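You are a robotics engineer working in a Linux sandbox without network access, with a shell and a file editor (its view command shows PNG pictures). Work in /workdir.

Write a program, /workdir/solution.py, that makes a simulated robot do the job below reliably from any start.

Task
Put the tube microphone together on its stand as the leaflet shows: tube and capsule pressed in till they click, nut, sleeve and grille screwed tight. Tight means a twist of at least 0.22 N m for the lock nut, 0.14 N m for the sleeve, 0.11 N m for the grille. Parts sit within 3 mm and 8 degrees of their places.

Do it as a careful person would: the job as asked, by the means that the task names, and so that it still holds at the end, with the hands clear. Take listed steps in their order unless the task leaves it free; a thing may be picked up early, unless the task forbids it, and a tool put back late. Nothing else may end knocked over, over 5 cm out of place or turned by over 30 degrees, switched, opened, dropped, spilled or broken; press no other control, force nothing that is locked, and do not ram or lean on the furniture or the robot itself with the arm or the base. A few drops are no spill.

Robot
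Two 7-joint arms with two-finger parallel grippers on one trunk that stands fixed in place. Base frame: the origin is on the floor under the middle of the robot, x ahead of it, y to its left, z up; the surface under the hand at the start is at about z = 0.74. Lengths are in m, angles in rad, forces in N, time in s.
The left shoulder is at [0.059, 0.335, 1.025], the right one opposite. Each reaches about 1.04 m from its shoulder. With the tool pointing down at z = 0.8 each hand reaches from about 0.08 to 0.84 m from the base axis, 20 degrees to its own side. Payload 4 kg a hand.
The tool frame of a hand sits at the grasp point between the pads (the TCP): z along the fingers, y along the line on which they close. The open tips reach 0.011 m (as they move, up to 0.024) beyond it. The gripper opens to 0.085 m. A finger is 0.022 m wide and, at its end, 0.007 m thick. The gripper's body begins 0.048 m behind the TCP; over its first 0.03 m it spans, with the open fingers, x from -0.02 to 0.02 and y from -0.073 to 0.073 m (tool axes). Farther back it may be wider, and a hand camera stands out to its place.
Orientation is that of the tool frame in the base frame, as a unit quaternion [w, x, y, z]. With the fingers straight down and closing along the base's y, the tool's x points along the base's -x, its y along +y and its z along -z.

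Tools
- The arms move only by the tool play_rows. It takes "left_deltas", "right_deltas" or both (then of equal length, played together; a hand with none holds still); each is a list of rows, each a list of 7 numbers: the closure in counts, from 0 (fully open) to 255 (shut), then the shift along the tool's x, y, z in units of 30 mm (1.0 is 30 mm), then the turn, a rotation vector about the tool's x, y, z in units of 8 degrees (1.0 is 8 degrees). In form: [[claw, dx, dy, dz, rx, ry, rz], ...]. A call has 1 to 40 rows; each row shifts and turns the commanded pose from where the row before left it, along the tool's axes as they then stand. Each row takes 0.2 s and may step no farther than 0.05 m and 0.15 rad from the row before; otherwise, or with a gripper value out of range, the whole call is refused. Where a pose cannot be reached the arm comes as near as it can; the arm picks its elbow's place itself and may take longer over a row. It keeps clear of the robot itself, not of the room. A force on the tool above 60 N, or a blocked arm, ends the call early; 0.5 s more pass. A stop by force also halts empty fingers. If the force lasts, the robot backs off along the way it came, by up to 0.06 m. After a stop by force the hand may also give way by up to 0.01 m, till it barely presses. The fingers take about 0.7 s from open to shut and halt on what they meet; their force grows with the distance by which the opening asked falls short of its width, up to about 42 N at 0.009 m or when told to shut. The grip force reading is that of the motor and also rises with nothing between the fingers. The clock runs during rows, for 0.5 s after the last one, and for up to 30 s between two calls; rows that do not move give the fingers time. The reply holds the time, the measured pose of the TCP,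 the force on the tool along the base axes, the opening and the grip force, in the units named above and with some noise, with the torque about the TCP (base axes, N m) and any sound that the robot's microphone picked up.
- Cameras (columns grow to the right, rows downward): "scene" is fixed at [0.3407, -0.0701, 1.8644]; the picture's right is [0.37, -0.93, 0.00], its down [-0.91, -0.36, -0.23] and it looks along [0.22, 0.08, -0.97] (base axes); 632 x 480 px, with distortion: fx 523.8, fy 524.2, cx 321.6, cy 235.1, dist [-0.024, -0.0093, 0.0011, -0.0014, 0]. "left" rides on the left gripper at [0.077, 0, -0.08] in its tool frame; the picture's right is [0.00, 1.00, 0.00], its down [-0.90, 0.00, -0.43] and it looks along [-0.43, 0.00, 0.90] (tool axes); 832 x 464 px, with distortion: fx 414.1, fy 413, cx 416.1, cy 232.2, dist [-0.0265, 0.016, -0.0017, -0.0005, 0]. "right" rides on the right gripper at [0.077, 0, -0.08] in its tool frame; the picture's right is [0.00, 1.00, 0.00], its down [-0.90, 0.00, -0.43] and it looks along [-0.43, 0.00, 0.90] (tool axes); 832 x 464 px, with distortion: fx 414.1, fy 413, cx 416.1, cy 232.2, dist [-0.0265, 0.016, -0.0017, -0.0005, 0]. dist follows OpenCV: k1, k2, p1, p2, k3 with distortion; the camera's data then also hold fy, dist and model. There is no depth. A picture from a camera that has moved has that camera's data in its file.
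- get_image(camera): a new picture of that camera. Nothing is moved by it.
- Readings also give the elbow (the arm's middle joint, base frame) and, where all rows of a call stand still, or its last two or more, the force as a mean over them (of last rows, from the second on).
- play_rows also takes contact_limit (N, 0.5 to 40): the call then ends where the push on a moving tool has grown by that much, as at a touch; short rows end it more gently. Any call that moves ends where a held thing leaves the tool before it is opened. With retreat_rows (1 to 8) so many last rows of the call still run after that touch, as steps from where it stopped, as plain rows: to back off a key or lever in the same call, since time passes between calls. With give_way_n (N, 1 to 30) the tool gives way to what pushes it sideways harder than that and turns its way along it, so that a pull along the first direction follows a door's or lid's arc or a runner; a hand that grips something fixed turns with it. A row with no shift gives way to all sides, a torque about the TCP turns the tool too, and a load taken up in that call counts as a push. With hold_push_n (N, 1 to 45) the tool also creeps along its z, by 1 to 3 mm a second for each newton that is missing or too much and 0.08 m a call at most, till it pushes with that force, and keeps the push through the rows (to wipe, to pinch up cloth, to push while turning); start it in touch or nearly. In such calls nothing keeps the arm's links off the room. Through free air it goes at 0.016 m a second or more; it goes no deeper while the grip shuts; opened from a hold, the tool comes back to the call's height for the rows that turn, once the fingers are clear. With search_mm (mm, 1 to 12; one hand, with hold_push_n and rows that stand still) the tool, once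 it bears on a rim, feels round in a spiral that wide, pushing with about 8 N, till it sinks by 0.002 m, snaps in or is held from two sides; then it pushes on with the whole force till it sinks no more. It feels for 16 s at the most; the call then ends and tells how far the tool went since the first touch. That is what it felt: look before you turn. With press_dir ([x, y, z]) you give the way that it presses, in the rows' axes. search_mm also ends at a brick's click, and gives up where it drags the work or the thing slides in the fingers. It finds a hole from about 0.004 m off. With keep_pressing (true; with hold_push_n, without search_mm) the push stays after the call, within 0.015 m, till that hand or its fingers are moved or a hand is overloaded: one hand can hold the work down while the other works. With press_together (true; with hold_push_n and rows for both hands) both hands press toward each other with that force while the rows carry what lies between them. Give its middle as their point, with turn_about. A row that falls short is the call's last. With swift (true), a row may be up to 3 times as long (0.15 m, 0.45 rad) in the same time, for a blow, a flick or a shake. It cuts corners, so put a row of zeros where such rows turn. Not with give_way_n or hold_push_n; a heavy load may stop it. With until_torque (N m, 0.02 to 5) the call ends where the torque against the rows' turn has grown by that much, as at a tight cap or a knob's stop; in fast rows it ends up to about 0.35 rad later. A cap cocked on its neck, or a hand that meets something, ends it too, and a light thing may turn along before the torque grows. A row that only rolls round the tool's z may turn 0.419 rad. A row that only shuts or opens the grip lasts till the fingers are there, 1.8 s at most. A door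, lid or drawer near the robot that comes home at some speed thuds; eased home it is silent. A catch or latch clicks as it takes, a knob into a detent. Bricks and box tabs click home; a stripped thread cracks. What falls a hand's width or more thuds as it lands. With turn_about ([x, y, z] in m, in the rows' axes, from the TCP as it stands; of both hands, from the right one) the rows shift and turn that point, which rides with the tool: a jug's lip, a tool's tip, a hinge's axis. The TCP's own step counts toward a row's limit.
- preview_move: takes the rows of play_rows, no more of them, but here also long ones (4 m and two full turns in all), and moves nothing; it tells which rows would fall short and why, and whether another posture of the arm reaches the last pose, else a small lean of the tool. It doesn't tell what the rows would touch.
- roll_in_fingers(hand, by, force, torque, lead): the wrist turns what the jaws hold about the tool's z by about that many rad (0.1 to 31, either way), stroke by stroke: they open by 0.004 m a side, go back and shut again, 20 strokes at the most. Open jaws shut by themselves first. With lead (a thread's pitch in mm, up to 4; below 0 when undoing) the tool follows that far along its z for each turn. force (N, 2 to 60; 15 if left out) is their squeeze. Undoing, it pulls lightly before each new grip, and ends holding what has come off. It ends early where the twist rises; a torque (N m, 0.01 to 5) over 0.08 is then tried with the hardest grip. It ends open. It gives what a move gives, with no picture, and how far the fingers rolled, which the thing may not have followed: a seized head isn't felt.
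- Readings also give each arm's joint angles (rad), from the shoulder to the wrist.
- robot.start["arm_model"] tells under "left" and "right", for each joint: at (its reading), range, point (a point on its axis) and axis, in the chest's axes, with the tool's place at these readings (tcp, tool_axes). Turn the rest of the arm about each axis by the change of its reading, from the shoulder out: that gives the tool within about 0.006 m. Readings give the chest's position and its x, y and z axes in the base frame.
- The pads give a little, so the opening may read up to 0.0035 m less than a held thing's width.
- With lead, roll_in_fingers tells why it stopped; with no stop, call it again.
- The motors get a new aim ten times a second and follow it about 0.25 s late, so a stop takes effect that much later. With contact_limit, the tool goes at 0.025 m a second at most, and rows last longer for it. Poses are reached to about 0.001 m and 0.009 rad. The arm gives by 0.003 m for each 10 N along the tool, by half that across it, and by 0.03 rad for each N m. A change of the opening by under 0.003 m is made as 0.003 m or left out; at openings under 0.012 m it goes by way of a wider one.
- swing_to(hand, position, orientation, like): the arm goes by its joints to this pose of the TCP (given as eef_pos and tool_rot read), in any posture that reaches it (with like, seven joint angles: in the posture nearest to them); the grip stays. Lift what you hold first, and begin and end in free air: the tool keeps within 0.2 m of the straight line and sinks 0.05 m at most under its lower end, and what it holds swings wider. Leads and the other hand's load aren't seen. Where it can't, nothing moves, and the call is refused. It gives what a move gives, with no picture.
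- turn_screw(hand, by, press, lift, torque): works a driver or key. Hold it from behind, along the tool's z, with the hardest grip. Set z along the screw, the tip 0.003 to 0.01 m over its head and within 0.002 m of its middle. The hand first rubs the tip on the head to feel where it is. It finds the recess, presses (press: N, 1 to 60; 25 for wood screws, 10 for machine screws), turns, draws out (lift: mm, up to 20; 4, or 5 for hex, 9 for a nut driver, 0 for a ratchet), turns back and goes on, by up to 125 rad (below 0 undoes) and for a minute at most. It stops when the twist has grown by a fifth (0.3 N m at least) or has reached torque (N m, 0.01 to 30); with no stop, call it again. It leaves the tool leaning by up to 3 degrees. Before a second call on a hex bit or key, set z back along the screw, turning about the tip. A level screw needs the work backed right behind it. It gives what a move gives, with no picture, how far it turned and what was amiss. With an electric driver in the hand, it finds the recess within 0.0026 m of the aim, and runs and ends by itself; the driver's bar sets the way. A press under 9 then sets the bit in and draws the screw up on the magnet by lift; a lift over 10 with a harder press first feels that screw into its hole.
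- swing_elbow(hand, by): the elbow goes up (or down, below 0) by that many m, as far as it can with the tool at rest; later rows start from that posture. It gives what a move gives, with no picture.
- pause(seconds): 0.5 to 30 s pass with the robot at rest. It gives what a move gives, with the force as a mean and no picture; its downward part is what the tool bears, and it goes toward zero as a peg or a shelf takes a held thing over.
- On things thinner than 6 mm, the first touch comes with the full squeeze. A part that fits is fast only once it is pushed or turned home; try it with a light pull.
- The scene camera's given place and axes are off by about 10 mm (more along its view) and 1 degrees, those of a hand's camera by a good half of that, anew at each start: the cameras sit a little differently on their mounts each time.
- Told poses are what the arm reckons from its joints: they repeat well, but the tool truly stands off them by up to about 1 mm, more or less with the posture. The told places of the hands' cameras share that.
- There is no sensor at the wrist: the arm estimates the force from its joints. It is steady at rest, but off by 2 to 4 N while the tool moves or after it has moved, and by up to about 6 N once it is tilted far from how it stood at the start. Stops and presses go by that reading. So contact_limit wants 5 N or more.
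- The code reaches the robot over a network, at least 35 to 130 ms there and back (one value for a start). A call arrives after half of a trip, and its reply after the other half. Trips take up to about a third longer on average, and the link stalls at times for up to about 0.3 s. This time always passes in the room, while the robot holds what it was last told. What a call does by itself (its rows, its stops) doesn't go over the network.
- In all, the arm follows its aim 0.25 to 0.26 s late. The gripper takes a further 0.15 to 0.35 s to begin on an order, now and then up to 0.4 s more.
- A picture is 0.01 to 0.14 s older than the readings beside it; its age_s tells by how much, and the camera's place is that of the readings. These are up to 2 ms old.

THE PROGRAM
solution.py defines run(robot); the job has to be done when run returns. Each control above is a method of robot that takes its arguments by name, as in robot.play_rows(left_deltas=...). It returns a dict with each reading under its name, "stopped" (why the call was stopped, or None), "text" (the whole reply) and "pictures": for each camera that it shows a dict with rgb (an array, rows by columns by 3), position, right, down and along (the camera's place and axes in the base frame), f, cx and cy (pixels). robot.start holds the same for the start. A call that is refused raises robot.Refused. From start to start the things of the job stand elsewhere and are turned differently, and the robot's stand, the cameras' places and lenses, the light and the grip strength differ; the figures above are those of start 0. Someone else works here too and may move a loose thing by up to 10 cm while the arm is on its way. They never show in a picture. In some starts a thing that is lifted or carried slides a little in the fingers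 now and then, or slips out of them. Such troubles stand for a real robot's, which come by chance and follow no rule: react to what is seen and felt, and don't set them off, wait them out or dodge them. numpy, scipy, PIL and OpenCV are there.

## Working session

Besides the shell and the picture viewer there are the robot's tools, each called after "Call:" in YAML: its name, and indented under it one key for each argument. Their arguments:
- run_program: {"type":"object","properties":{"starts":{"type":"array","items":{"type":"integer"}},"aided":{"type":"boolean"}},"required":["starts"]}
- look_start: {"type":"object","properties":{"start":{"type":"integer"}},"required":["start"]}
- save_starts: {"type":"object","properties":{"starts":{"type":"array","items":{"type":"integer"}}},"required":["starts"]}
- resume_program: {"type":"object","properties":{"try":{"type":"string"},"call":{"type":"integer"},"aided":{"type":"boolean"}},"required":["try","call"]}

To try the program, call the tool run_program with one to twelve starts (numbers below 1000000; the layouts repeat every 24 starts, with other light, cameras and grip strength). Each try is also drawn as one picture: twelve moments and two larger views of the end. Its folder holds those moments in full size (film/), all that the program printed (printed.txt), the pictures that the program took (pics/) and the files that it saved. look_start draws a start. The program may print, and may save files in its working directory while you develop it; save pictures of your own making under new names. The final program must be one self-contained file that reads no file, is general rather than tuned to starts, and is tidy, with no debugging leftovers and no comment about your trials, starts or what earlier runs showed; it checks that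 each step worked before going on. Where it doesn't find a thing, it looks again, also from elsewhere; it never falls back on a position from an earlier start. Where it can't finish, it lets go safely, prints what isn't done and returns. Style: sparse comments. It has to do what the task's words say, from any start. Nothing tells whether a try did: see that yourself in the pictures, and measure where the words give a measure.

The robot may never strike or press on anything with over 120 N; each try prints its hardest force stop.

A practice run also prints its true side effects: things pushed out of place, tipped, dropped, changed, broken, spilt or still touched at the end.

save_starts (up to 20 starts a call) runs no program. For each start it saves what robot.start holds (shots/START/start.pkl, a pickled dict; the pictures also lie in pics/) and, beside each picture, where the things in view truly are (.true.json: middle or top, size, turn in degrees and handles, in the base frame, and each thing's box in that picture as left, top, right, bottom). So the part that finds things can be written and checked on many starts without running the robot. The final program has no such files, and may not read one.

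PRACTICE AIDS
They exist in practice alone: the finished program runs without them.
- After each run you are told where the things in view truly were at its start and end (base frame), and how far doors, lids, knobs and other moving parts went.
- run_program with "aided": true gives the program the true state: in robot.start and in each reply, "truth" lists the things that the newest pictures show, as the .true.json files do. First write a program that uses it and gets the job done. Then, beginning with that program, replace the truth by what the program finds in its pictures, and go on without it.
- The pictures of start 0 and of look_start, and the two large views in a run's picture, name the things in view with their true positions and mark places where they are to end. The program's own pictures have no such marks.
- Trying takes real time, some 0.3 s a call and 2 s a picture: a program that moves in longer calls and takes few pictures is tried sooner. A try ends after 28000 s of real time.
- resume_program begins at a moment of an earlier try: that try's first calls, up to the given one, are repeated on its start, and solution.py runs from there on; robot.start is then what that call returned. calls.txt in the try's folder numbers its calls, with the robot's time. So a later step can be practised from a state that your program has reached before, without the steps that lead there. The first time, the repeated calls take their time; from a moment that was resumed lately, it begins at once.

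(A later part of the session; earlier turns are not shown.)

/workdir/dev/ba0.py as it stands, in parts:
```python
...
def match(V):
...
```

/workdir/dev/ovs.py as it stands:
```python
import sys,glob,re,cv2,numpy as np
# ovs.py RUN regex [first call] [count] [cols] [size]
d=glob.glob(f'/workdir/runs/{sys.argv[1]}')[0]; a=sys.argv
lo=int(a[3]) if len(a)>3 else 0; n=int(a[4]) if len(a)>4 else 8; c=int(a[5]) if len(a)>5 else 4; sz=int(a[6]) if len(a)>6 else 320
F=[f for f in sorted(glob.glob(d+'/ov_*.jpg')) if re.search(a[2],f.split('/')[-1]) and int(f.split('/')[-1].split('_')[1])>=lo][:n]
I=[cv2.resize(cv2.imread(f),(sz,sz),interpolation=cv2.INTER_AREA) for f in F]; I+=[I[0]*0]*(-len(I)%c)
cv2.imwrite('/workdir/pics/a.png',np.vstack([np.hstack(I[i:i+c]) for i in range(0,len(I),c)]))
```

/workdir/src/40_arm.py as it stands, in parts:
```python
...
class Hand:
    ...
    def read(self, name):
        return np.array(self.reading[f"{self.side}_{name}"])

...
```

```bash
cd /workdir; python3 dev/ovs.py 037_start347 "seated_ring|held_mount|base" 83 12 4 400; grep -n "" runs/037_start347/calls.txt | sed -n 80,130p | cut -c1-200; tail -30 runs/037_start347/printed.txt | cut -c1-200
```

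```text
80:80 281.7 s swing_to
81:81 281.8 s get_image
82:82 283.7 s play_rows
83:83 283.7 s get_image
84:84 284.9 s play_rows
85:85 287.9 s play_rows
86:86 289.0 s play_rows
87:87 291.6 s play_rows
88:88 291.6 s get_image
89:89 292.8 s pause
90:90 294.2 s play_rows
91:91 296.4 s swing_to
92:92 296.5 s get_image
93:93 305.1 s play_rows
94:94 305.3 s get_image
95:95 306.3 s play_rows
96:96 309.0 s play_rows
97:97 310.1 s pause
98:98 311.7 s swing_to
99:99 311.7 s get_image
100:100 321.9 s swing_to
101:101 321.9 s get_image
102:102 353.8 s swing_to
103:103 353.8 s get_image
104:104 361.0 s swing_to
105:105 361.0 s get_image
106:106 391.8 s play_rows
107:107 394.5 s swing_to
108:108 394.5 s get_image
109:109 402.2 s play_rows
110:110 402.2 s get_image
111:111 404.7 s play_rows
112:112 406.1 s play_rows
113:113 408.8 s play_rows
114:114 410.8 s swing_to
115:115 410.9 s get_image
116:116 413.1 s swing_to
117:117 413.1 s get_image
118:118 415.7 s play_rows
119:119 415.7 s get_image
120:120 417.6 s play_rows
121:121 420.1 s play_rows
122:122 420.1 s get_image
123:123 424.6 s play_rows
124:124 426.1 s swing_to
125:125 426.2 s get_image
126:126 428.2 s swing_to
127:127 428.3 s get_image
128:128 431.6 s play_rows
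129:129 431.6 s get_image
130:130 434.1 s play_rows
ring: it could not be lifted: stopped in row 2 (left hand): the held thing left the tool; the commanded pose is now the measured one; trying again
mount: it is not where it was; trying again
mount: it does not go onto its seat; trying again
mount: the left arm was stopped: stopped (left hand): the held thing left the tool; the commanded pose is now the measured one; trying again
mount: it does not go onto its seat; trying again
ABORTED
calls 275 real 1080s
```

View /workdir/runs/037_start347/film.png

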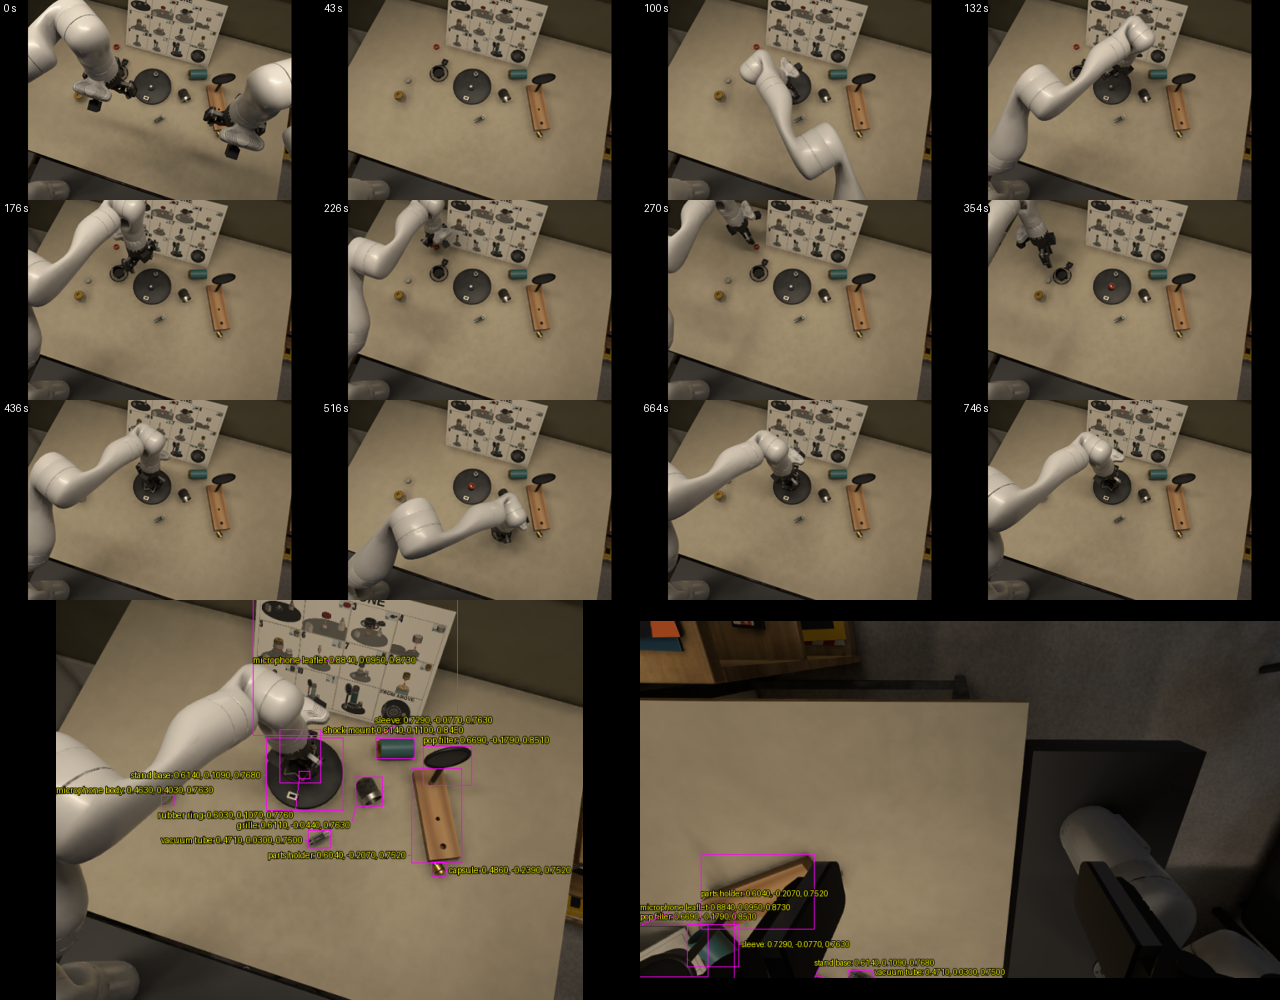

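View /workdir/pics/a.png

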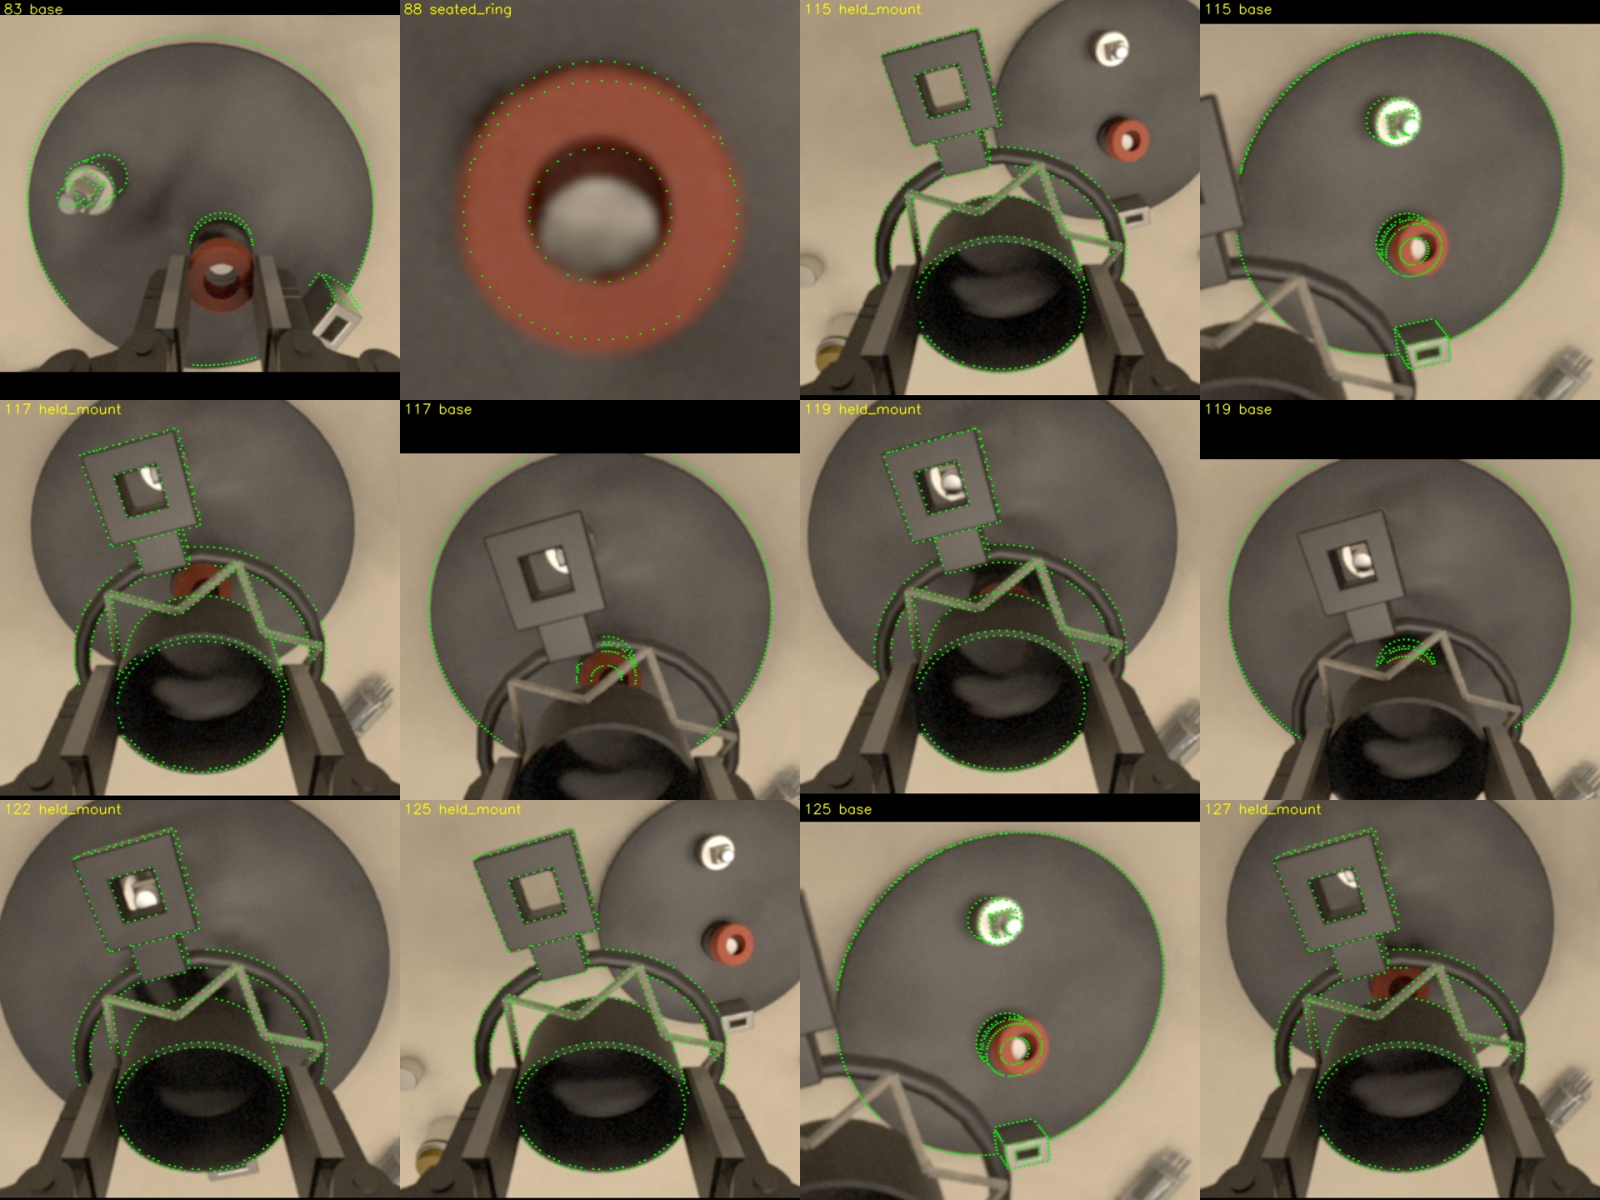

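```bash
cd /workdir; cat dev/t52.py | head -50; cat dev/ovs.py; cat dev/full.py
```

```text
from t18 import *
def crop(r,n,p,half,size=400,g=0.7):
    b,H=load(r,'ring'); v=hview(r,n,H); uv=v.pixels(np.array(p)); z=size/2/half
    return cv2.warpAffine((255*(v.raw/255.)**g).astype(np.uint8),np.array([[z,0,-z*(uv[0]-half)],[0,z,-z*(uv[1]-half)]],float),(size,size),flags=cv2.INTER_CUBIC)
def calls(r,a,b): return [n for n in (int(l.split()[0][1:]) for l in open(rundir(r)+'/log.txt') if l.startswith('#') and 'get_image' in l) if a<=n<=b]
if __name__=='__main__':
    print(calls('029_start247',70,106),calls('029_start263',172,190))
    ims=[crop('029_start247',n,(0.483,-0.003,0.75),70) for n in calls('029_start247',70,106) if n in (79,95) or n>102][:4]
    ims+=[crop('029_start263',n,(0.597,-0.091,0.75),100) for n in calls('029_start263',172,190)][:4]
    save(ims,4)
import sys,glob,re,cv2,numpy as np
# ovs.py RUN regex [first call] [count] [cols] [size]
d=glob.glob(f'/workdir/runs/{sys.argv[1]}')[0]; a=sys.argv
lo=int(a[3]) if len(a)>3 else 0; n=int(a[4]) if len(a)>4 else 8; c=int(a[5]) if len(a)>5 else 4; sz=int(a[6]) if len(a)>6 else 320
F=[f for f in sorted(glob.glob(d+'/ov_*.jpg')) if re.search(a[2],f.split('/')[-1]) and int(f.split('/')[-1].split('_')[1])>=lo][:n]
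I=[cv2.resize(cv2.imread(f),(sz,sz),interpolation=cv2.INTER_AREA) for f in F]; I+=[I[0]*0]*(-len(I)%c)
cv2.imwrite('/workdir/pics/a.png',np.vstack([np.hstack(I[i:i+c]) for i in range(0,len(I),c)]))
_run, _Job = run, Job
def run(robot):
    global Job
    job = begin(robot)
    if STATE:
        job.explore = lambda: True; work = job.work_on; done = list(job.done); job.done = []
        job.work_on = lambda name: name in done or work(name)
    Job = lambda robot: job
    try: _run(SPY)
    except Abort: say('ABORTED')
    print(f'calls {SPY.n} real {_time.time() - T0:.0f}s')
```

```bash
cd /workdir; grep -n -E "^#(7[4-9]|8[0-9]|9[01]) " runs/037_start347/log.txt | cut -c1-260; python3 dev/ovs.py 037_start347 "ring" 72 8 4 400; grep -h -E "lowered ring|seated ring" runs/03[0-7]*/log.txt | cut -c1-120 | head -120
```

```text
108:#74 get_image left
110:#75 play_rows 4 rows claw 99 sum [ 0.    0.01  1.33  0.   -0.    0.  ] contact_limit=8 t=274.5 pos=[0.7604, 0.3471, 0.7685] F=[0.7, 0.4, -0.9] T=[-0.02, 0.24, -0.19] w=0.0521 g=0.0
111:#76 play_rows 1 rows claw 183 sum [0. 0. 0. 0. 0. 0.] t=275.6 pos=[0.7604, 0.3471, 0.7688] F=[1.0, 0.3, -0.8] T=[0.0, 0.28, -0.19] w=0.0244 g=2.6
112:#77 play_rows 7 rows claw 183 sum [ 0.28  0.01 -1.64  0.02 -0.   -0.02] contact_limit=30 t=278.2 pos=[0.7603, 0.347, 0.8187] F=[0.0, 0.1, -1.1] T=[-0.16, 0.03, -0.21] w=0.0244 g=2.1
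113:#78 swing_to left t=279.7 pos=[0.6702, 0.1661, 0.9229] F=[1.4, 0.5, -1.1] T=[-0.11, 0.47, -0.28] w=0.0244 g=2.2
114:#79 get_image left
117:#80 swing_to left t=281.7 pos=[0.6012, 0.1088, 0.8431] F=[0.7, -0.5, -0.9] T=[0.16, 0.19, -0.07] w=0.0244 g=2.5
118:#81 get_image left
121:#82 play_rows 3 rows claw 183 sum [-0.16  0.    0.91 -0.   -0.   -0.  ] contact_limit=10 t=283.7 pos=[0.6007, 0.109, 0.8155] F=[1.0, -0.8, -0.4] T=[0.26, 0.15, -0.16] w=0.0244 g=2.6
122:#83 get_image left
125:#84 play_rows 1 rows claw 183 sum [-0.06 -0.    0.29  0.    0.    0.  ] contact_limit=10 t=284.9 pos=[0.6009, 0.1091, 0.8068] F=[-0.2, -0.1, 0.6] T=[0.14, 0.01, -0.14] w=0.0244 g=2.6
126:#85 play_rows 12 rows claw 183 sum [-0.1   0.    0.56  0.    0.    0.  ] contact_limit=6 t=287.9 pos=[0.601, 0.109, 0.7944] F=[0.4, 0.2, -0.2] T=[0.16, 0.04, -0.06] w=0.0255 g=7.7 | ["stopped in row 12 (left hand): the force on the tool changed by as much 
128:#86 play_rows 1 rows claw 129 sum [0. 0. 0. 0. 0. 0.] t=289.0 pos=[0.6012, 0.1086, 0.7951] F=[0.3, -1.0, -0.1] T=[0.24, 0.07, -0.1] w=0.0423 g=0.2
129:#87 play_rows 3 rows claw 129 sum [ 0.02  0.   -1.69  0.    0.01  0.05] contact_limit=10 t=291.6 pos=[0.5975, 0.116, 0.8459] F=[1.0, -0.9, -1.3] T=[0.08, 0.18, -0.28] w=0.0423 g=0.1
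130:#88 get_image left
132:#89 pause seconds=0.5 t=292.8
135:#90 play_rows 1 rows claw 24 sum [0. 0. 0. 0. 0. 0.] t=294.2 pos=[0.5968, 0.1161, 0.8456] F=[0.2, 0.2, -1.1] T=[-0.06, -0.04, -0.21] w=0.0776 g=0.1
136:#91 swing_to left t=296.4 pos=[0.6295, 0.2825, 0.8534] F=[0.3, -0.1, -0.4] T=[0.23, 0.09, -0.26] w=0.0776 g=0.0
  lowered ring 2.2
  seated ring [0.2 0.2 1.3] z=[0. 0. 1.] hx=0.0 sup 0.41 col 0.94 1 False
  lowered ring 0.3
  seated ring [ 0.1 -0.   1.2] z=[0.001 0.    1.   ] hx=0.0 sup 0.65 col 0.94 1 False
  lowered ring 1.3
  seated ring [-0.  -0.2  0.1] z=[-0.    -0.001  1.   ] hx=-0.0 sup 0.31 col 0.96 1 False
  lowered ring 3.8
  seated ring [ 0.2 -0.2  0.8] z=[-0.     0.001  1.   ] hx=0.0 sup 0.56 col 0.94 1 False
  lowered ring 0.9
  seated ring [-0.3  0.1 -0.1] z=[-0.  0.  1.] hx=0.0 sup 0.46 col 0.98 2 False
  seated ring [-0.3  0.1 -0.1] z=[-0.002  0.001  1.   ] hx=0.0 sup 0.46 col 0.98 2 True
  lowered ring 0.0
  seated ring [-0.3  0.4  0.1] z=[-0.001  0.001  1.   ] hx=0.0 sup 0.36 col 0.94 1 False
  lowered ring 0.3
  seated ring [-0.  -0.2  1.1] z=[-0.    -0.001  1.   ] hx=0.0 sup 0.45 col 0.94 1 False
  lowered ring 0.2
  seated ring [-0.2  0.1  0.1] z=[-0.  0.  1.] hx=-0.0 sup 0.41 col 0.96 1 False
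  lowered ring 6.9
  lowered ring 4.9
  seated ring [-0.  -0.2  0.8] z=[-0.001 -0.002  1.   ] hx=0.0 sup 0.46 col 0.96 1 False
  lowered ring 0.5
  seated ring [ 0.2 -0.3  1. ] z=[-0. -0.  1.] hx=0.0 sup 0.32 col 0.95 1 False
  lowered ring -0.5
  seated ring [ 0.3 -0.2  1.1] z=[ 0.001 -0.     1.   ] hx=0.0 sup 0.33 col 0.94 1 False
  lowered ring 0.5
  seated ring [-0.   0.4  0.6] z=[-0.     0.001  1.   ] hx=-0.0 sup 0.54 col 0.94 1 False
  lowered ring -0.6
  seated ring [ 0.4 -0.2 -0.3] z=[ 0.002 -0.004  1.   ] hx=0.0 sup 0.46 col 0.96 1 False
  lowered ring -3.6
  lowered ring -2.0
  seated ring [ 0.2  0.1 -0.1] z=[0.002 0.004 1.   ] hx=0.0 sup 0.49 col 0.96 1 False
  lowered ring -1.0
  seated ring [0.4 0.1 0.2] z=[0. 0. 1.] hx=0.0 sup 0.32 col 0.94 1 False
  lowered ring 0.1
  seated ring [ 0.1 -0.4 -0.2] z=[ 0.004 -0.004  1.   ] hx=0.0 sup 0.44 col 0.96 1 False
  lowered ring -0.4
  seated ring [0.2 0.1 0.1] z=[0.001 0.001 1.   ] hx=0.0 sup 0.40 col 0.96 1 False
  lowered ring -0.5
  seated ring [-0.   0.3 -0.6] z=[0.001 0.003 1.   ] hx=-0.0 sup 0.36 col 0.96 1 False
  lowered ring 0.1
  seated ring [-0.1 -0.2  0.1] z=[-0.001 -0.001  1.   ] hx=-0.0 sup 0.50 col 0.96 1 False
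  lowered ring -0.3
  seated ring [ 0.5 -0.4  0.6] z=[ 0.001 -0.     1.   ] hx=-0.0 sup 0.31 col 0.94 1 False
  lowered ring 1.1
  seated ring [0.3 0.4 1.3] z=[0. 0. 1.] hx=-0.0 sup 0.43 col 0.94 1 False
  lowered ring 0.1
  seated ring [0.5 0.2 0.3] z=[0.001 0.001 1.   ] hx=-0.0 sup 0.34 col 0.94 1 False
  lowered ring 5.3
  lowered ring 1.1
  seated ring [ 0.1 -0.1  0.6] z=[ 0. -0.  1.] hx=0.0 sup 0.43 col 0.94 1 False
  lowered ring -0.1
  seated ring [ 0.  -0.6  1.1] z=[-0.001 -0.     1.   ] hx=0.0 sup 0.55 col 0.94 1 False
  lowered ring -1.1
  seated ring [ 0.3 -0.1  0.7] z=[ 0. -0.  1.] hx=0.0 sup 0.14 col 0.94 1 False
  lowered ring -0.9
  seated ring [ 0.2 -0.4 -0.1] z=[ 0.002 -0.001  1.   ] hx=-0.0 sup 0.55 col 0.96 1 False
  lowered ring 0.3
  seated ring [0.2 0.2 1. ] z=[0. 0. 1.] hx=-0.0 sup 0.52 col 0.94 1 False
  lowered ring -5.4
  lowered ring 4.3
  lowered ring -0.6
  seated ring [ 0.7  0.1 -3. ] z=[ 0.001 -0.     1.   ] hx=0.0 sup 0.14 col 0.95 1 False
  lowered ring -0.5
  seated ring [ 0.2 -0.1  1.2] z=[0.001 0.    1.   ] hx=-0.0 sup 0.46 col 0.94 1 False
```

View /workdir/pics/a.png

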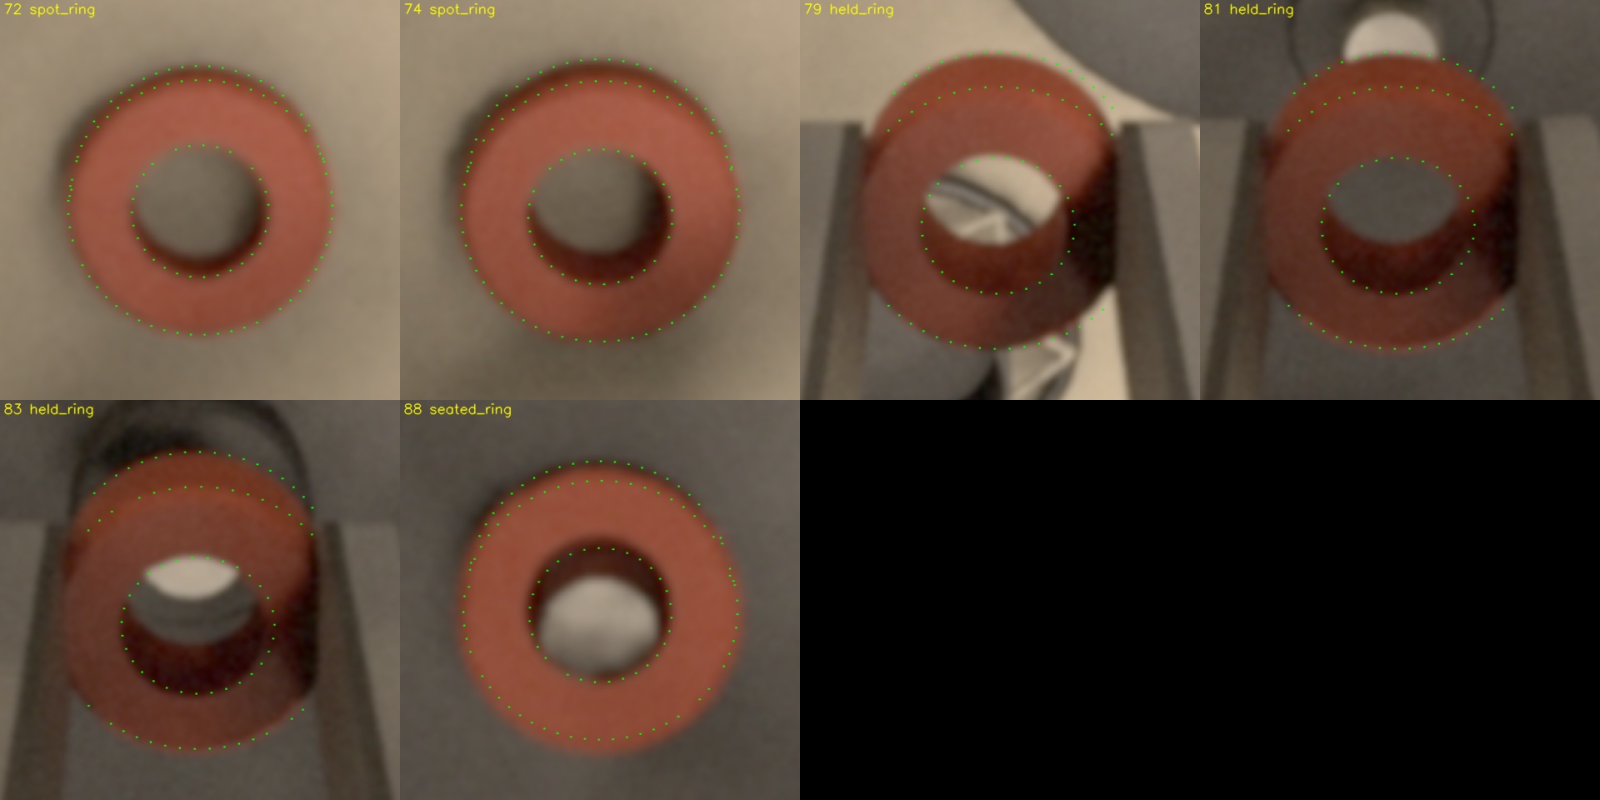

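```bash
cd /workdir; grep -v "^#" runs/037_start357/log.txt | awk '/== ring/{f=1} f' | grep -v -E "hunt|plan" | cut -c1-150 | head -150
```

```text
  == ring real 310s
  spot ring [644.4 143.  740.2] z=[-0.  0.  1.] hx=0.0 moved [-0.8  0.5 -0. ] 0.0 sup 0.47 col 0.94 [0.47]
  spot ring [643.8 144.  740.1] z=[-0.  0.  1.] hx=0.0 moved [-0.6  1.  -0.1] 0.0 sup 0.40 col 0.94 [0.4]
  held ring slid [-2.1 -0.8  3.8] turned [ 0.1 -2.5  0. ] sup [0.23 0.16]
  base moved [-1.2 -1.8 -0.2] -0.0 sup [0.4  0.44]  
  RECOVER the left arm was stopped: stopped (left hand): the held thing left the tool; the commanded pose is now the measured one
  == ring real 329s
  spot ring [531.7  38.  751.1] z=[ 0.133 -0.202  0.97 ] hx=-60.3 moved [-0.9 -0.9  0.6] 1.4 sup 0.55 col 0.96 [0.55]
  spot ring [530.7  38.1 751.4] z=[ 0.136 -0.202  0.97 ] hx=-60.3 moved [-1.   0.1  0.3] 0.2 sup 0.50 col 0.96 [0.5]
  held ring slid [-0.8 -0.7  1.4] turned [ 0.  -0.2 -0. ] sup [0.24 0.17]
  base moved [ 3.3  4.1 -0. ] -0.0 sup [0.36 0.42]  
  held ring slid [ 0.1 -0.3 -0.1] turned [ 0. -0. -0.] sup [0.29 0.2 ]
  base moved [-0.2 -0.1  0.1] -0.0 sup [0.23 0.08]  
  held ring slid [ 0. -0.  0.] turned [-0. -0.  0.] sup [0.24 0.19]
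  base moved [0. 0. 0.] 0.0 sup [0.17 0.05]  GONE
  RECOVER the left hand did not get to its place: stopped in row 2 (left hand): the held thing left the tool; the commanded pose is now the measured o
  held ring slid [-0.1 -0.2  0. ] turned [ 0.  0. -0.] sup [0.23 0.32]
  lowered ring -5.4
  == ring real 393s
  spot ring [362.9 -20.5 740. ] z=[ 0. -0.  1.] hx=45.0 moved [ 2.9 -0.5 -0. ] 0.0 sup 0.59 col 0.91 [0.59]
  spot ring [363.4 -21.4 740. ] z=[ 0. -0.  1.] hx=45.0 moved [ 0.4 -0.9 -0. ] 0.0 sup 0.50 col 0.94 [0.5]
  held ring slid [-2.5 -0.9  3.7] turned [ 0.1 -2.8  0. ] sup [0.12 0.11]
  base moved [-2.1 -0.3 -0.3] -0.0 sup [0.37 0.4 ]  
  held ring slid [ 0.1 -0.4  0.1] turned [0. 0. 0.] sup [0.05 0.06]
  base moved [-0.1 -0.1 -0.7] -0.0 sup [0.22 0.14]  
  held ring slid [ 0.   0.2 -0.2] turned [-0. -0. -0.] sup [0.1  0.09]
  base moved [ 0.1 -0.2 -0.6] -0.0 sup [0.18 0.15]  
  lowered ring 4.3
  held ring slid [-0.5  0.  -0.1] turned [-0. -0. -0.] sup [0.07 0.07]
  lowered ring -0.6
  seated ring [ 0.7  0.1 -3. ] z=[ 0.001 -0.     1.   ] hx=0.0 sup 0.14 col 0.95 1 False
  == mount real 421s
  spot mount [715.  293.4 738.9] z=[0. 0. 1.] hx=102.8 moved [ 2.6  0.2 -0.4] 1.7 sup 0.37 col 0.92 [0.37]
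  spot mount [714.1 294.  738.7] z=[0. 0. 1.] hx=102.7 moved [-1.   0.6 -0.2] 0.1 sup 0.38 col 0.91 [0.38]
  spot mount [714.1 294.6 738.6] z=[0. 0. 1.] hx=102.7 moved [ 0.   0.6 -0.1] 0.0 sup 0.28 col 0.88 [0.28]
  held mount slid [ 1.5 -0.1 -2.8] turned [-0.1 -2.6  5.1] sup [0.1  0.11]
  base moved [-0.9  1.  -0.2] -0.95 sup [0.37 0.44]  
  held mount slid [-3.1 -0.4  1.1] turned [-0.3 -2.9  5.2] sup [0.15 0.12]
  base moved [-0.1  0.1 -0. ] -0.34 sup [0.27 0.09]  
  held mount slid [-0.2 -0.3  0.2] turned [-0.1 -0.1  0.1] sup [0.18 0.15]
  base moved [-0. -0.  0.] -0.14 sup [0.24 0.14]  
  lowered mount 5.7
  held mount slid [ 0.3 -0.2 -0.3] turned [ 0.1  0.1 -0. ] sup [0.15 0.11]
  held mount slid [ 0.6 -0.1  2.2] turned [-0.2  5.2  0.8] sup [0.22 0.18]
  base moved [-0.5  0.3 -0. ] 0.05 sup [0.44 0.5 ]  
  held mount slid [ 0.2 -0.2 -0.3] turned [-0.1  1.   0.5] sup [0.18 0.12]
  base moved [ 0. -0. -0.] -0.01 sup [0.29 0.09]  
  held mount slid [-0.1 -0.   0.1] turned [-0.1 -0.   0. ] sup [0.13 0.14]
  base moved [ 0.1  0.  -0.1] 0.02 sup [0.24 0.11]  
  lowered mount 20.4
  held mount slid [-0.  -0.   0.1] turned [ 0.   0.1 -0.1] sup [0.12 0.16]
  held mount slid [ 0.5  0.1 -0.2] turned [-0.1  1.4  0.2] sup [0.22 0.18]
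  base moved [ 0.6 -0.5  0.2] -0.02 sup [0.43 0.49]  
  held mount slid [ 0.1  0.  -0.1] turned [-0.1  0.   0. ] sup [0.16 0.14]
  base moved [-0.1 -0.1  0.1] -0.01 sup [0.27 0.09]  
  held mount slid [-1.3 -0.1  0.5] turned [ 0.1 -4.3  0.7] sup [0.16 0.14]
  base moved [ 0. -0. -0.] 0.0 sup [0.23 0.14]  
  lowered mount 20.2
  held mount slid [-0.1 -0.   0.1] turned [-0.  0. -0.] sup [0.17 0.19]
  held mount slid [ 0.1  0.1 -0.1] turned [-0.  0. -0.] sup [0.24 0.27]
  base moved [-1.5 -0.2 -0.3] -0.06 sup [0.44 0.51]  
  held mount slid [ 0.  -0.  -0.1] turned [0. 0. 0.] sup [0.18 0.19]
  base moved [ 0.1  0.1 -0.2] -0.05 sup [0.29 0.1 ]  
  held mount slid [-0.1  0.   0.1] turned [-0. -0. -0.] sup [0.2  0.19]
  base moved [ 0.1  0.1 -0.1] 0.01 sup [0.24 0.08]  
  lowered mount 20.6
  held mount slid [-0.  -0.   0.1] turned [ 0.  0. -0.] sup [0.17 0.2 ]
  held mount slid [ 0.1  0.1 -0. ] turned [-0. -0. -0.] sup [0.24 0.29]
  base moved [0.1 0.1 0.1] -0.03 sup [0.43 0.51]  
  held mount slid [-0.  -0.  -0.1] turned [0. 0. 0.] sup [0.19 0.18]
  base moved [0.1 0.  0. ] 0.03 sup [0.29 0.11]  
  held mount slid [-0.1  0.   0.1] turned [-0. -0.  0.] sup [0.19 0.2 ]
  base moved [0.1 0.  0. ] 0.02 sup [0.25 0.11]  
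  lowered mount 20.3
  held mount slid [-0.  -0.   0.1] turned [ 0. -0. -0.] sup [0.17 0.2 ]
  held mount slid [-0.5  0.  -0. ] turned [-0.1 -2.4  0.5] sup [0.28 0.27]
  base moved [-0.7 -0.3 -0.4] -0.01 sup [0.43 0.49]  
  held mount slid [ 0.  0. -0.] turned [-0.1 -0.   0.1] sup [0.25 0.18]
  base moved [ 0.   0.1 -0.2] 0.0 sup [0.28 0.09]  
  held mount slid [-0. -0.  0.] turned [-0. -0. -0.] sup [0.23 0.17]
  base moved [ 0.1  0.  -0.1] -0.01 sup [0.24 0.12]  
  lowered mount 21.9
  held mount slid [-0.1 -0.   0.1] turned [ 0.   0.  -0.1] sup [0.24 0.24]
  RECOVER it does not go onto its seat
  held mount slid [ 0.1  0.  -0.1] turned [-0.  -0.   0.1] sup [0.28 0.28]
  lowered mount -3.2
  == mount real 608s
  spot mount [359.1 -15.5 740.7] z=[-0.  0.  1.] hx=-47.7 moved [-0.9  4.5  0.7] 2.7 sup 0.46 col 0.94 [0.46]
  spot mount [359.3 -15.5 741.1] z=[-0.  0.  1.] hx=-47.7 moved [0.2 0.  0.4] 0.0 sup 0.42 col 0.98 [0.42]
  held mount slid [ 0.3  0.  -0.5] turned [-0.  -0.  -0.1] sup [0.28 0.28]
  base moved [3.7 1.8 0.4] -0.38 sup [0.29 0.34]  
  held mount slid [-0.1 -0.   0.1] turned [-0. -0. -0.] sup [0.24 0.21]
  base moved [-0.2 -0.8  0.8] -0.41 sup [0.24 0.17]  
  held mount slid [-0.  -0.   0.1] turned [-0. -0.  0.] sup [0.29 0.22]
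  base moved [-0.6 -2.1  3.1] -0.71 sup [0.39 0.38]  
  lowered mount 0.9
  seated mount [ 0.  -0.1  1.3] z=[ 0.001 -0.001  1.   ] hx=0.1 sup 0.39 col 0.97 1 False
  == nut real 652s
  spot nut [667.8 499.  739.9] z=[0. 0. 1.] hx=0.0 moved [ 3.3  0.  -0. ] 0.0 sup 0.29 col 0.83 [0.29]
  spot nut [669.1 498.8 739.9] z=[0. 0. 1.] hx=-0.0 moved [ 1.3 -0.2 -0. ] 0.0 sup 0.21 col 0.76 [0.21]
  held nut slid [-2.2 -0.7  2.6] turned [ 0.  -3.8  0. ] sup [0.18 0.09]
  base moved [ 2.4 -3.3  0.2] 1.37 sup [0.3  0.35]  
  held nut slid [ 0.2 -0.6  0.1] turned [ 0. -0.  0.] sup [0.21 0.23]
  base moved [-0.2 -0.1 -0.2] 0.36 sup [0.26 0.16]  
  held nut slid [ 2.4 -0.  -2.6] turned [-0.   5.2 -0. ] sup [0.19 0.19]
  base moved [-0.1 -0.  -0.1] 0.15 sup [0.24 0.2 ]  
  lowered nut 8.0
  seated nut [-0.1  0.4  8.3] z=[-0.     0.001  1.   ] hx=-0.0 sup 0.38 col 0.76 1 False
  base moved [-4.1  0.9 -1.1] -0.0 sup [0.26 0.31]  
  stroke 0 [37.1  0.4  5.   0.6] -> 4.89 0
  stroke 0 [32.21  0.4   5.    0.6 ] -> 4.89 0
  stroke 0 [27.33  0.4   5.    0.6 ] -> 4.89 0
  stroke 0 [22.44  0.4   5.    0.6 ] -> 4.89 0
  stroke 0 [17.55  0.4   5.    0.6 ] -> 4.89 0
  stroke 0 [12.66  0.4   5.    0.6 ] -> 4.89 0
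  stroke 0 [7.78 0.4  5.   0.6 ] -> 4.89 0
  stroke 0 [2.89 0.4  5.   0.6 ] -> 2.89 0
  stroke 0 [1.35 0.05 5.   0.26] -> 0.62 1
  stroke 0 [0.5  0.05 5.   0.26] -> 0.02 1
  stroke 0 [0.3  0.05 5.   0.7 ] -> 0.3 0
  seated nut [-0.1  0.1  0.7] z=[-0.001  0.     1.   ] hx=0.0 sup 0.40 col 0.95 1 False
  == body real 854s
  spot body [583.1 405.7 740.1] z=[-0.  0.  1.] hx=-0.0 moved [-0.4  0.6 -0.1] 0.0 sup 0.26 col 0.92 [0.26]
  spot body [582.8 405.3 740. ] z=[-0.  0.  1.] hx=0.0 moved [-0.3 -0.4 -0.1] 0.0 sup 0.26 col 0.84 [0.26]
  held body slid [-0.9 -0.3  1.3] turned [ 0.  -2.5  0. ] sup [0.15 0.11]
  base moved [3.  3.2 0.6] -0.0 sup [0.39 0.46 0.44] [ 0.   0.1 36. ] 
  held body slid [ 0.  -0.1 -0.2] turned [0. 0. 0.] sup [0.15 0.13]
  base moved [-0.2 -0.1  0.6] -0.0 sup [0.3  0.14 0.32] [ 0.   0.3 36. ] 
  held body slid [ 0.1 -0.1 -0.1] turned [ 0. -0.  0.] sup [0.14 0.17]
  base moved [-0.1 -0.1  0.4] -0.0 sup [0.25 0.14 0.25] [ 0.   0.4 36. ] 
  lowered body 19.0
  held body slid [ 1.3  0.1 -0.9] turned [-0.   2.2 -0. ] sup [0.14 0.11]
  lowered body 19.9
  seated body [ 0.  -0.   8.4] z=[-0.    -0.001  1.   ] hx=0.0 sup 0.14 col 0.72 1 False
  base moved [-1.2 -1.2 -0.7] 0.0 sup [0.29 0.34 0.3 ] [ 0.   0.5 36. ] 
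  seated body [ 0.3 -0.2 -2.7] z=[ 0.003 -0.003  1.   ] hx=0.0 sup 0.23 col 0.91 2 False
  seated body [ 0.3 -1.9 -1.2] z=[-0.     0.003  1.   ] hx=-0.0 sup 0.31 col 0.94 2 True
  == tube real 903s
  spot tube [ 539.7 -118.3  750.5] z=[-0.958  0.288 -0.   ] hx=166.3 moved [ 0.1 -1.1  0. ] 2.9 sup 0.37 col 0.90 [0.37]
  tube way FLIPPED [ 489.5 -103.2  750.5] z=[ 0.958 -0.288 -0.   ] hx=-13.7
  spot tube [ 490.8 -100.6  750.6] z=[ 0.949 -0.315 -0.   ] hx=-17.5 moved [1.3 2.7 0. ] 1.6 sup 0.54 col 0.86 [0.54]
  spot capsule [528.6 -49.  752. ] z=[-0.966  0.26  -0.   ] hx=154.7 moved [0.1 0.9 0. ] 1.6 sup 0.40 col 0.86 [0.4]
  spot tube [ 490.9 -100.3  750.7] z=[ 0.948 -0.317 -0.   ] hx=-18.3 moved [0.1 0.3 0.1] 0.1 sup 0.59 col 0.85 [0.59]
  held tube slid [-0.2 -0.  -0.2] turned [ 0. -0.  0.] sup [0.48 0.42]
REFUSED swing_to {'hand': 'right', 'position': [0.432, -0.014, 0.926], 'orientation': [-0.51, 0.433, 0.665, 0.332]} it found no way there; nothing mov
  held tube slid [-0.2  0.   0.1] turned [-0.  0. -0.] sup [0.39 0.42]
  base moved [ 0.8 -0.4  0.4] 0.0 sup [0.43 0.47 0.46] [ 0.2  0.3 40. ] 
  held tube slid [-0.3  0.   0.3] turned [-0.   0.2  0. ] sup [0.27 0.32]
  base moved [ 0.  -0.2  0.3] -0.0 sup [0.4  0.2  0.39] [ 0.1  0.4 40. ] 
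  held tube slid [-0.1 -0.   0.1] turned [-0. -0. -0.] sup [0.35 0.38]
```

```bash
cd /workdir; python3 - <<'E'
import glob,re,collections,numpy as np
S=collections.defaultdict(list)
for f in sorted(glob.glob('runs/0[23]*/log.txt')):
    L=open(f).read().split('\n')
    for i,l in enumerate(L):
        m=re.match(r'\s+seated (\w+) \[(.*?)\].* sup ([\d.]+) col ([\d.]+) (\d) (\w+)',l)
        if m: S[m[1],m[5],m[6]].append((float(m[3])*float(m[4]),f.split('/')[1],m[2]))
for k in sorted(S):
    v=sorted(S[k]); print(k,len(v),np.round(np.percentile([a[0] for a in v],[0,5,10,25,50,90]),2),[(round(a[0],2),a[1]) for a in v[:3]])
G=[]
for f in sorted(glob.glob('runs/0[23]*/log.txt')):
    for l in open(f):
        m=re.match(r'#\d+ play_rows 1 rows claw 183 sum \[0. 0. 0. 0. 0. 0.\].* w=([\d.]+) g=([\d.]+)',l)
        if m: G.append((float(m[1])*1000,float(m[2])))
G=np.array(G); print(len(G),np.percentile(G,[0,5,25,50,75,95,100],axis=0).T)
E
```

```text
('body', '1', 'False') 35 [0.1  0.22 0.27 0.36 0.42 0.52] [(0.1, '037_start357'), (0.19, '025_start30'), (0.23, '031_start244')]
('body', '2', 'False') 3 [0.21 0.23 0.25 0.32 0.43 0.52] [(0.21, '037_start357'), (0.43, '031_start244'), (0.54, '023_start0')]
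('body', '2', 'True') 3 [0.29 0.31 0.32 0.37 0.44 0.52] [(0.29, '037_start357'), (0.44, '031_start244'), (0.54, '023_start0')]
('capsule', '1', 'False') 43 [0.1  0.2  0.3  0.35 0.4  0.51] [(0.1, '034_start262'), (0.17, '032_start257'), (0.2, '037_start358')]
('capsule', '2', 'False') 1 [0.3 0.3 0.3 0.3 0.3 0.3] [(0.3, '031_start241')]
('capsule', '2', 'True') 1 [0.3 0.3 0.3 0.3 0.3 0.3] [(0.3, '031_start241')]
('filter', '1', 'False') 28 [0.1  0.12 0.13 0.25 0.28 0.42] [(0.1, '032_start253'), (0.12, '037_start355'), (0.13, '022_start18')]
('filter', '2', 'False') 10 [0.08 0.1  0.13 0.17 0.2  0.28] [(0.08, '032_start253'), (0.13, '037_start336'), (0.16, '037_start355')]
('filter', '2', 'True') 10 [0.21 0.22 0.23 0.28 0.33 0.4 ] [(0.21, '032_start253'), (0.24, '023_start0'), (0.27, '023_start0')]
('grille', '1', 'False') 54 [0.08 0.18 0.23 0.35 0.4  0.51] [(0.08, '034_start264'), (0.12, '037_start353'), (0.18, '037_start336')]
('grille', '2', 'False') 9 [0.41 0.43 0.44 0.45 0.47 0.53] [(0.41, '024_start0'), (0.45, '023_start0'), (0.45, '024_start0')]
('grille', '2', 'True') 9 [0.43 0.44 0.45 0.46 0.47 0.53] [(0.43, '024_start0'), (0.45, '023_start0'), (0.46, '024_start0')]
('mount', '1', 'False') 42 [0.17 0.23 0.24 0.29 0.31 0.39] [(0.17, '025_start36'), (0.23, '033_start267'), (0.23, '027_start254')]
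('mount', '2', 'True') 3 [0.11 0.12 0.12 0.12 0.13 0.13] [(0.11, '025_start36'), (0.13, '025_start36'), (0.14, '025_start36')]
('nut', '1', 'False') 69 [0.08 0.1  0.16 0.22 0.32 0.5 ] [(0.08, '031_start241'), (0.09, '034_start257'), (0.09, '034_start259')]
('nut', '2', 'False') 6 [0.29 0.3  0.31 0.34 0.36 0.39] [(0.29, '029_start263'), (0.33, '034_start264'), (0.36, '022_start18')]
('nut', '2', 'True') 5 [0.32 0.32 0.33 0.34 0.37 0.39] [(0.32, '034_start264'), (0.34, '029_start263'), (0.37, '032_start253')]
('ring', '1', 'False') 43 [0.13 0.22 0.3  0.33 0.41 0.51] [(0.13, '037_start347'), (0.13, '037_start357'), (0.22, '027_start254')]
('ring', '2', 'False') 1 [0.45 0.45 0.45 0.45 0.45 0.45] [(0.45, '031_start249')]
('ring', '2', 'True') 1 [0.45 0.45 0.45 0.45 0.45 0.45] [(0.45, '031_start249')]
('sleeve', '1', 'False') 63 [0.13 0.22 0.32 0.36 0.42 0.54] [(0.13, '031_start244'), (0.21, '037_start336'), (0.21, '034_start264')]
('sleeve', '2', 'False') 6 [0.19 0.19 0.2  0.22 0.29 0.49] [(0.19, '027_start254'), (0.2, '027_start254'), (0.26, '027_start254')]
('sleeve', '2', 'True') 7 [0.1  0.13 0.15 0.2  0.26 0.49] [(0.1, '037_start357'), (0.19, '027_start254'), (0.21, '027_start254')]
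('tube', '1', 'False') 34 [0.18 0.31 0.41 0.49 0.54 0.67] [(0.18, '029_start247'), (0.26, '022_start18'), (0.34, '034_start257')]
('tube', '2', 'False') 1 [0.37 0.37 0.37 0.37 0.37 0.37] [(0.37, '025_start31')]
('tube', '2', 'True') 1 [0.32 0.32 0.32 0.32 0.32 0.32] [(0.32, '025_start31')]
86 [[18.7   20.525 24.1   24.8   25.2   25.675 33.5  ]
 [ 0.     0.1    2.6    3.55   4.675 17.8   24.   ]]
```

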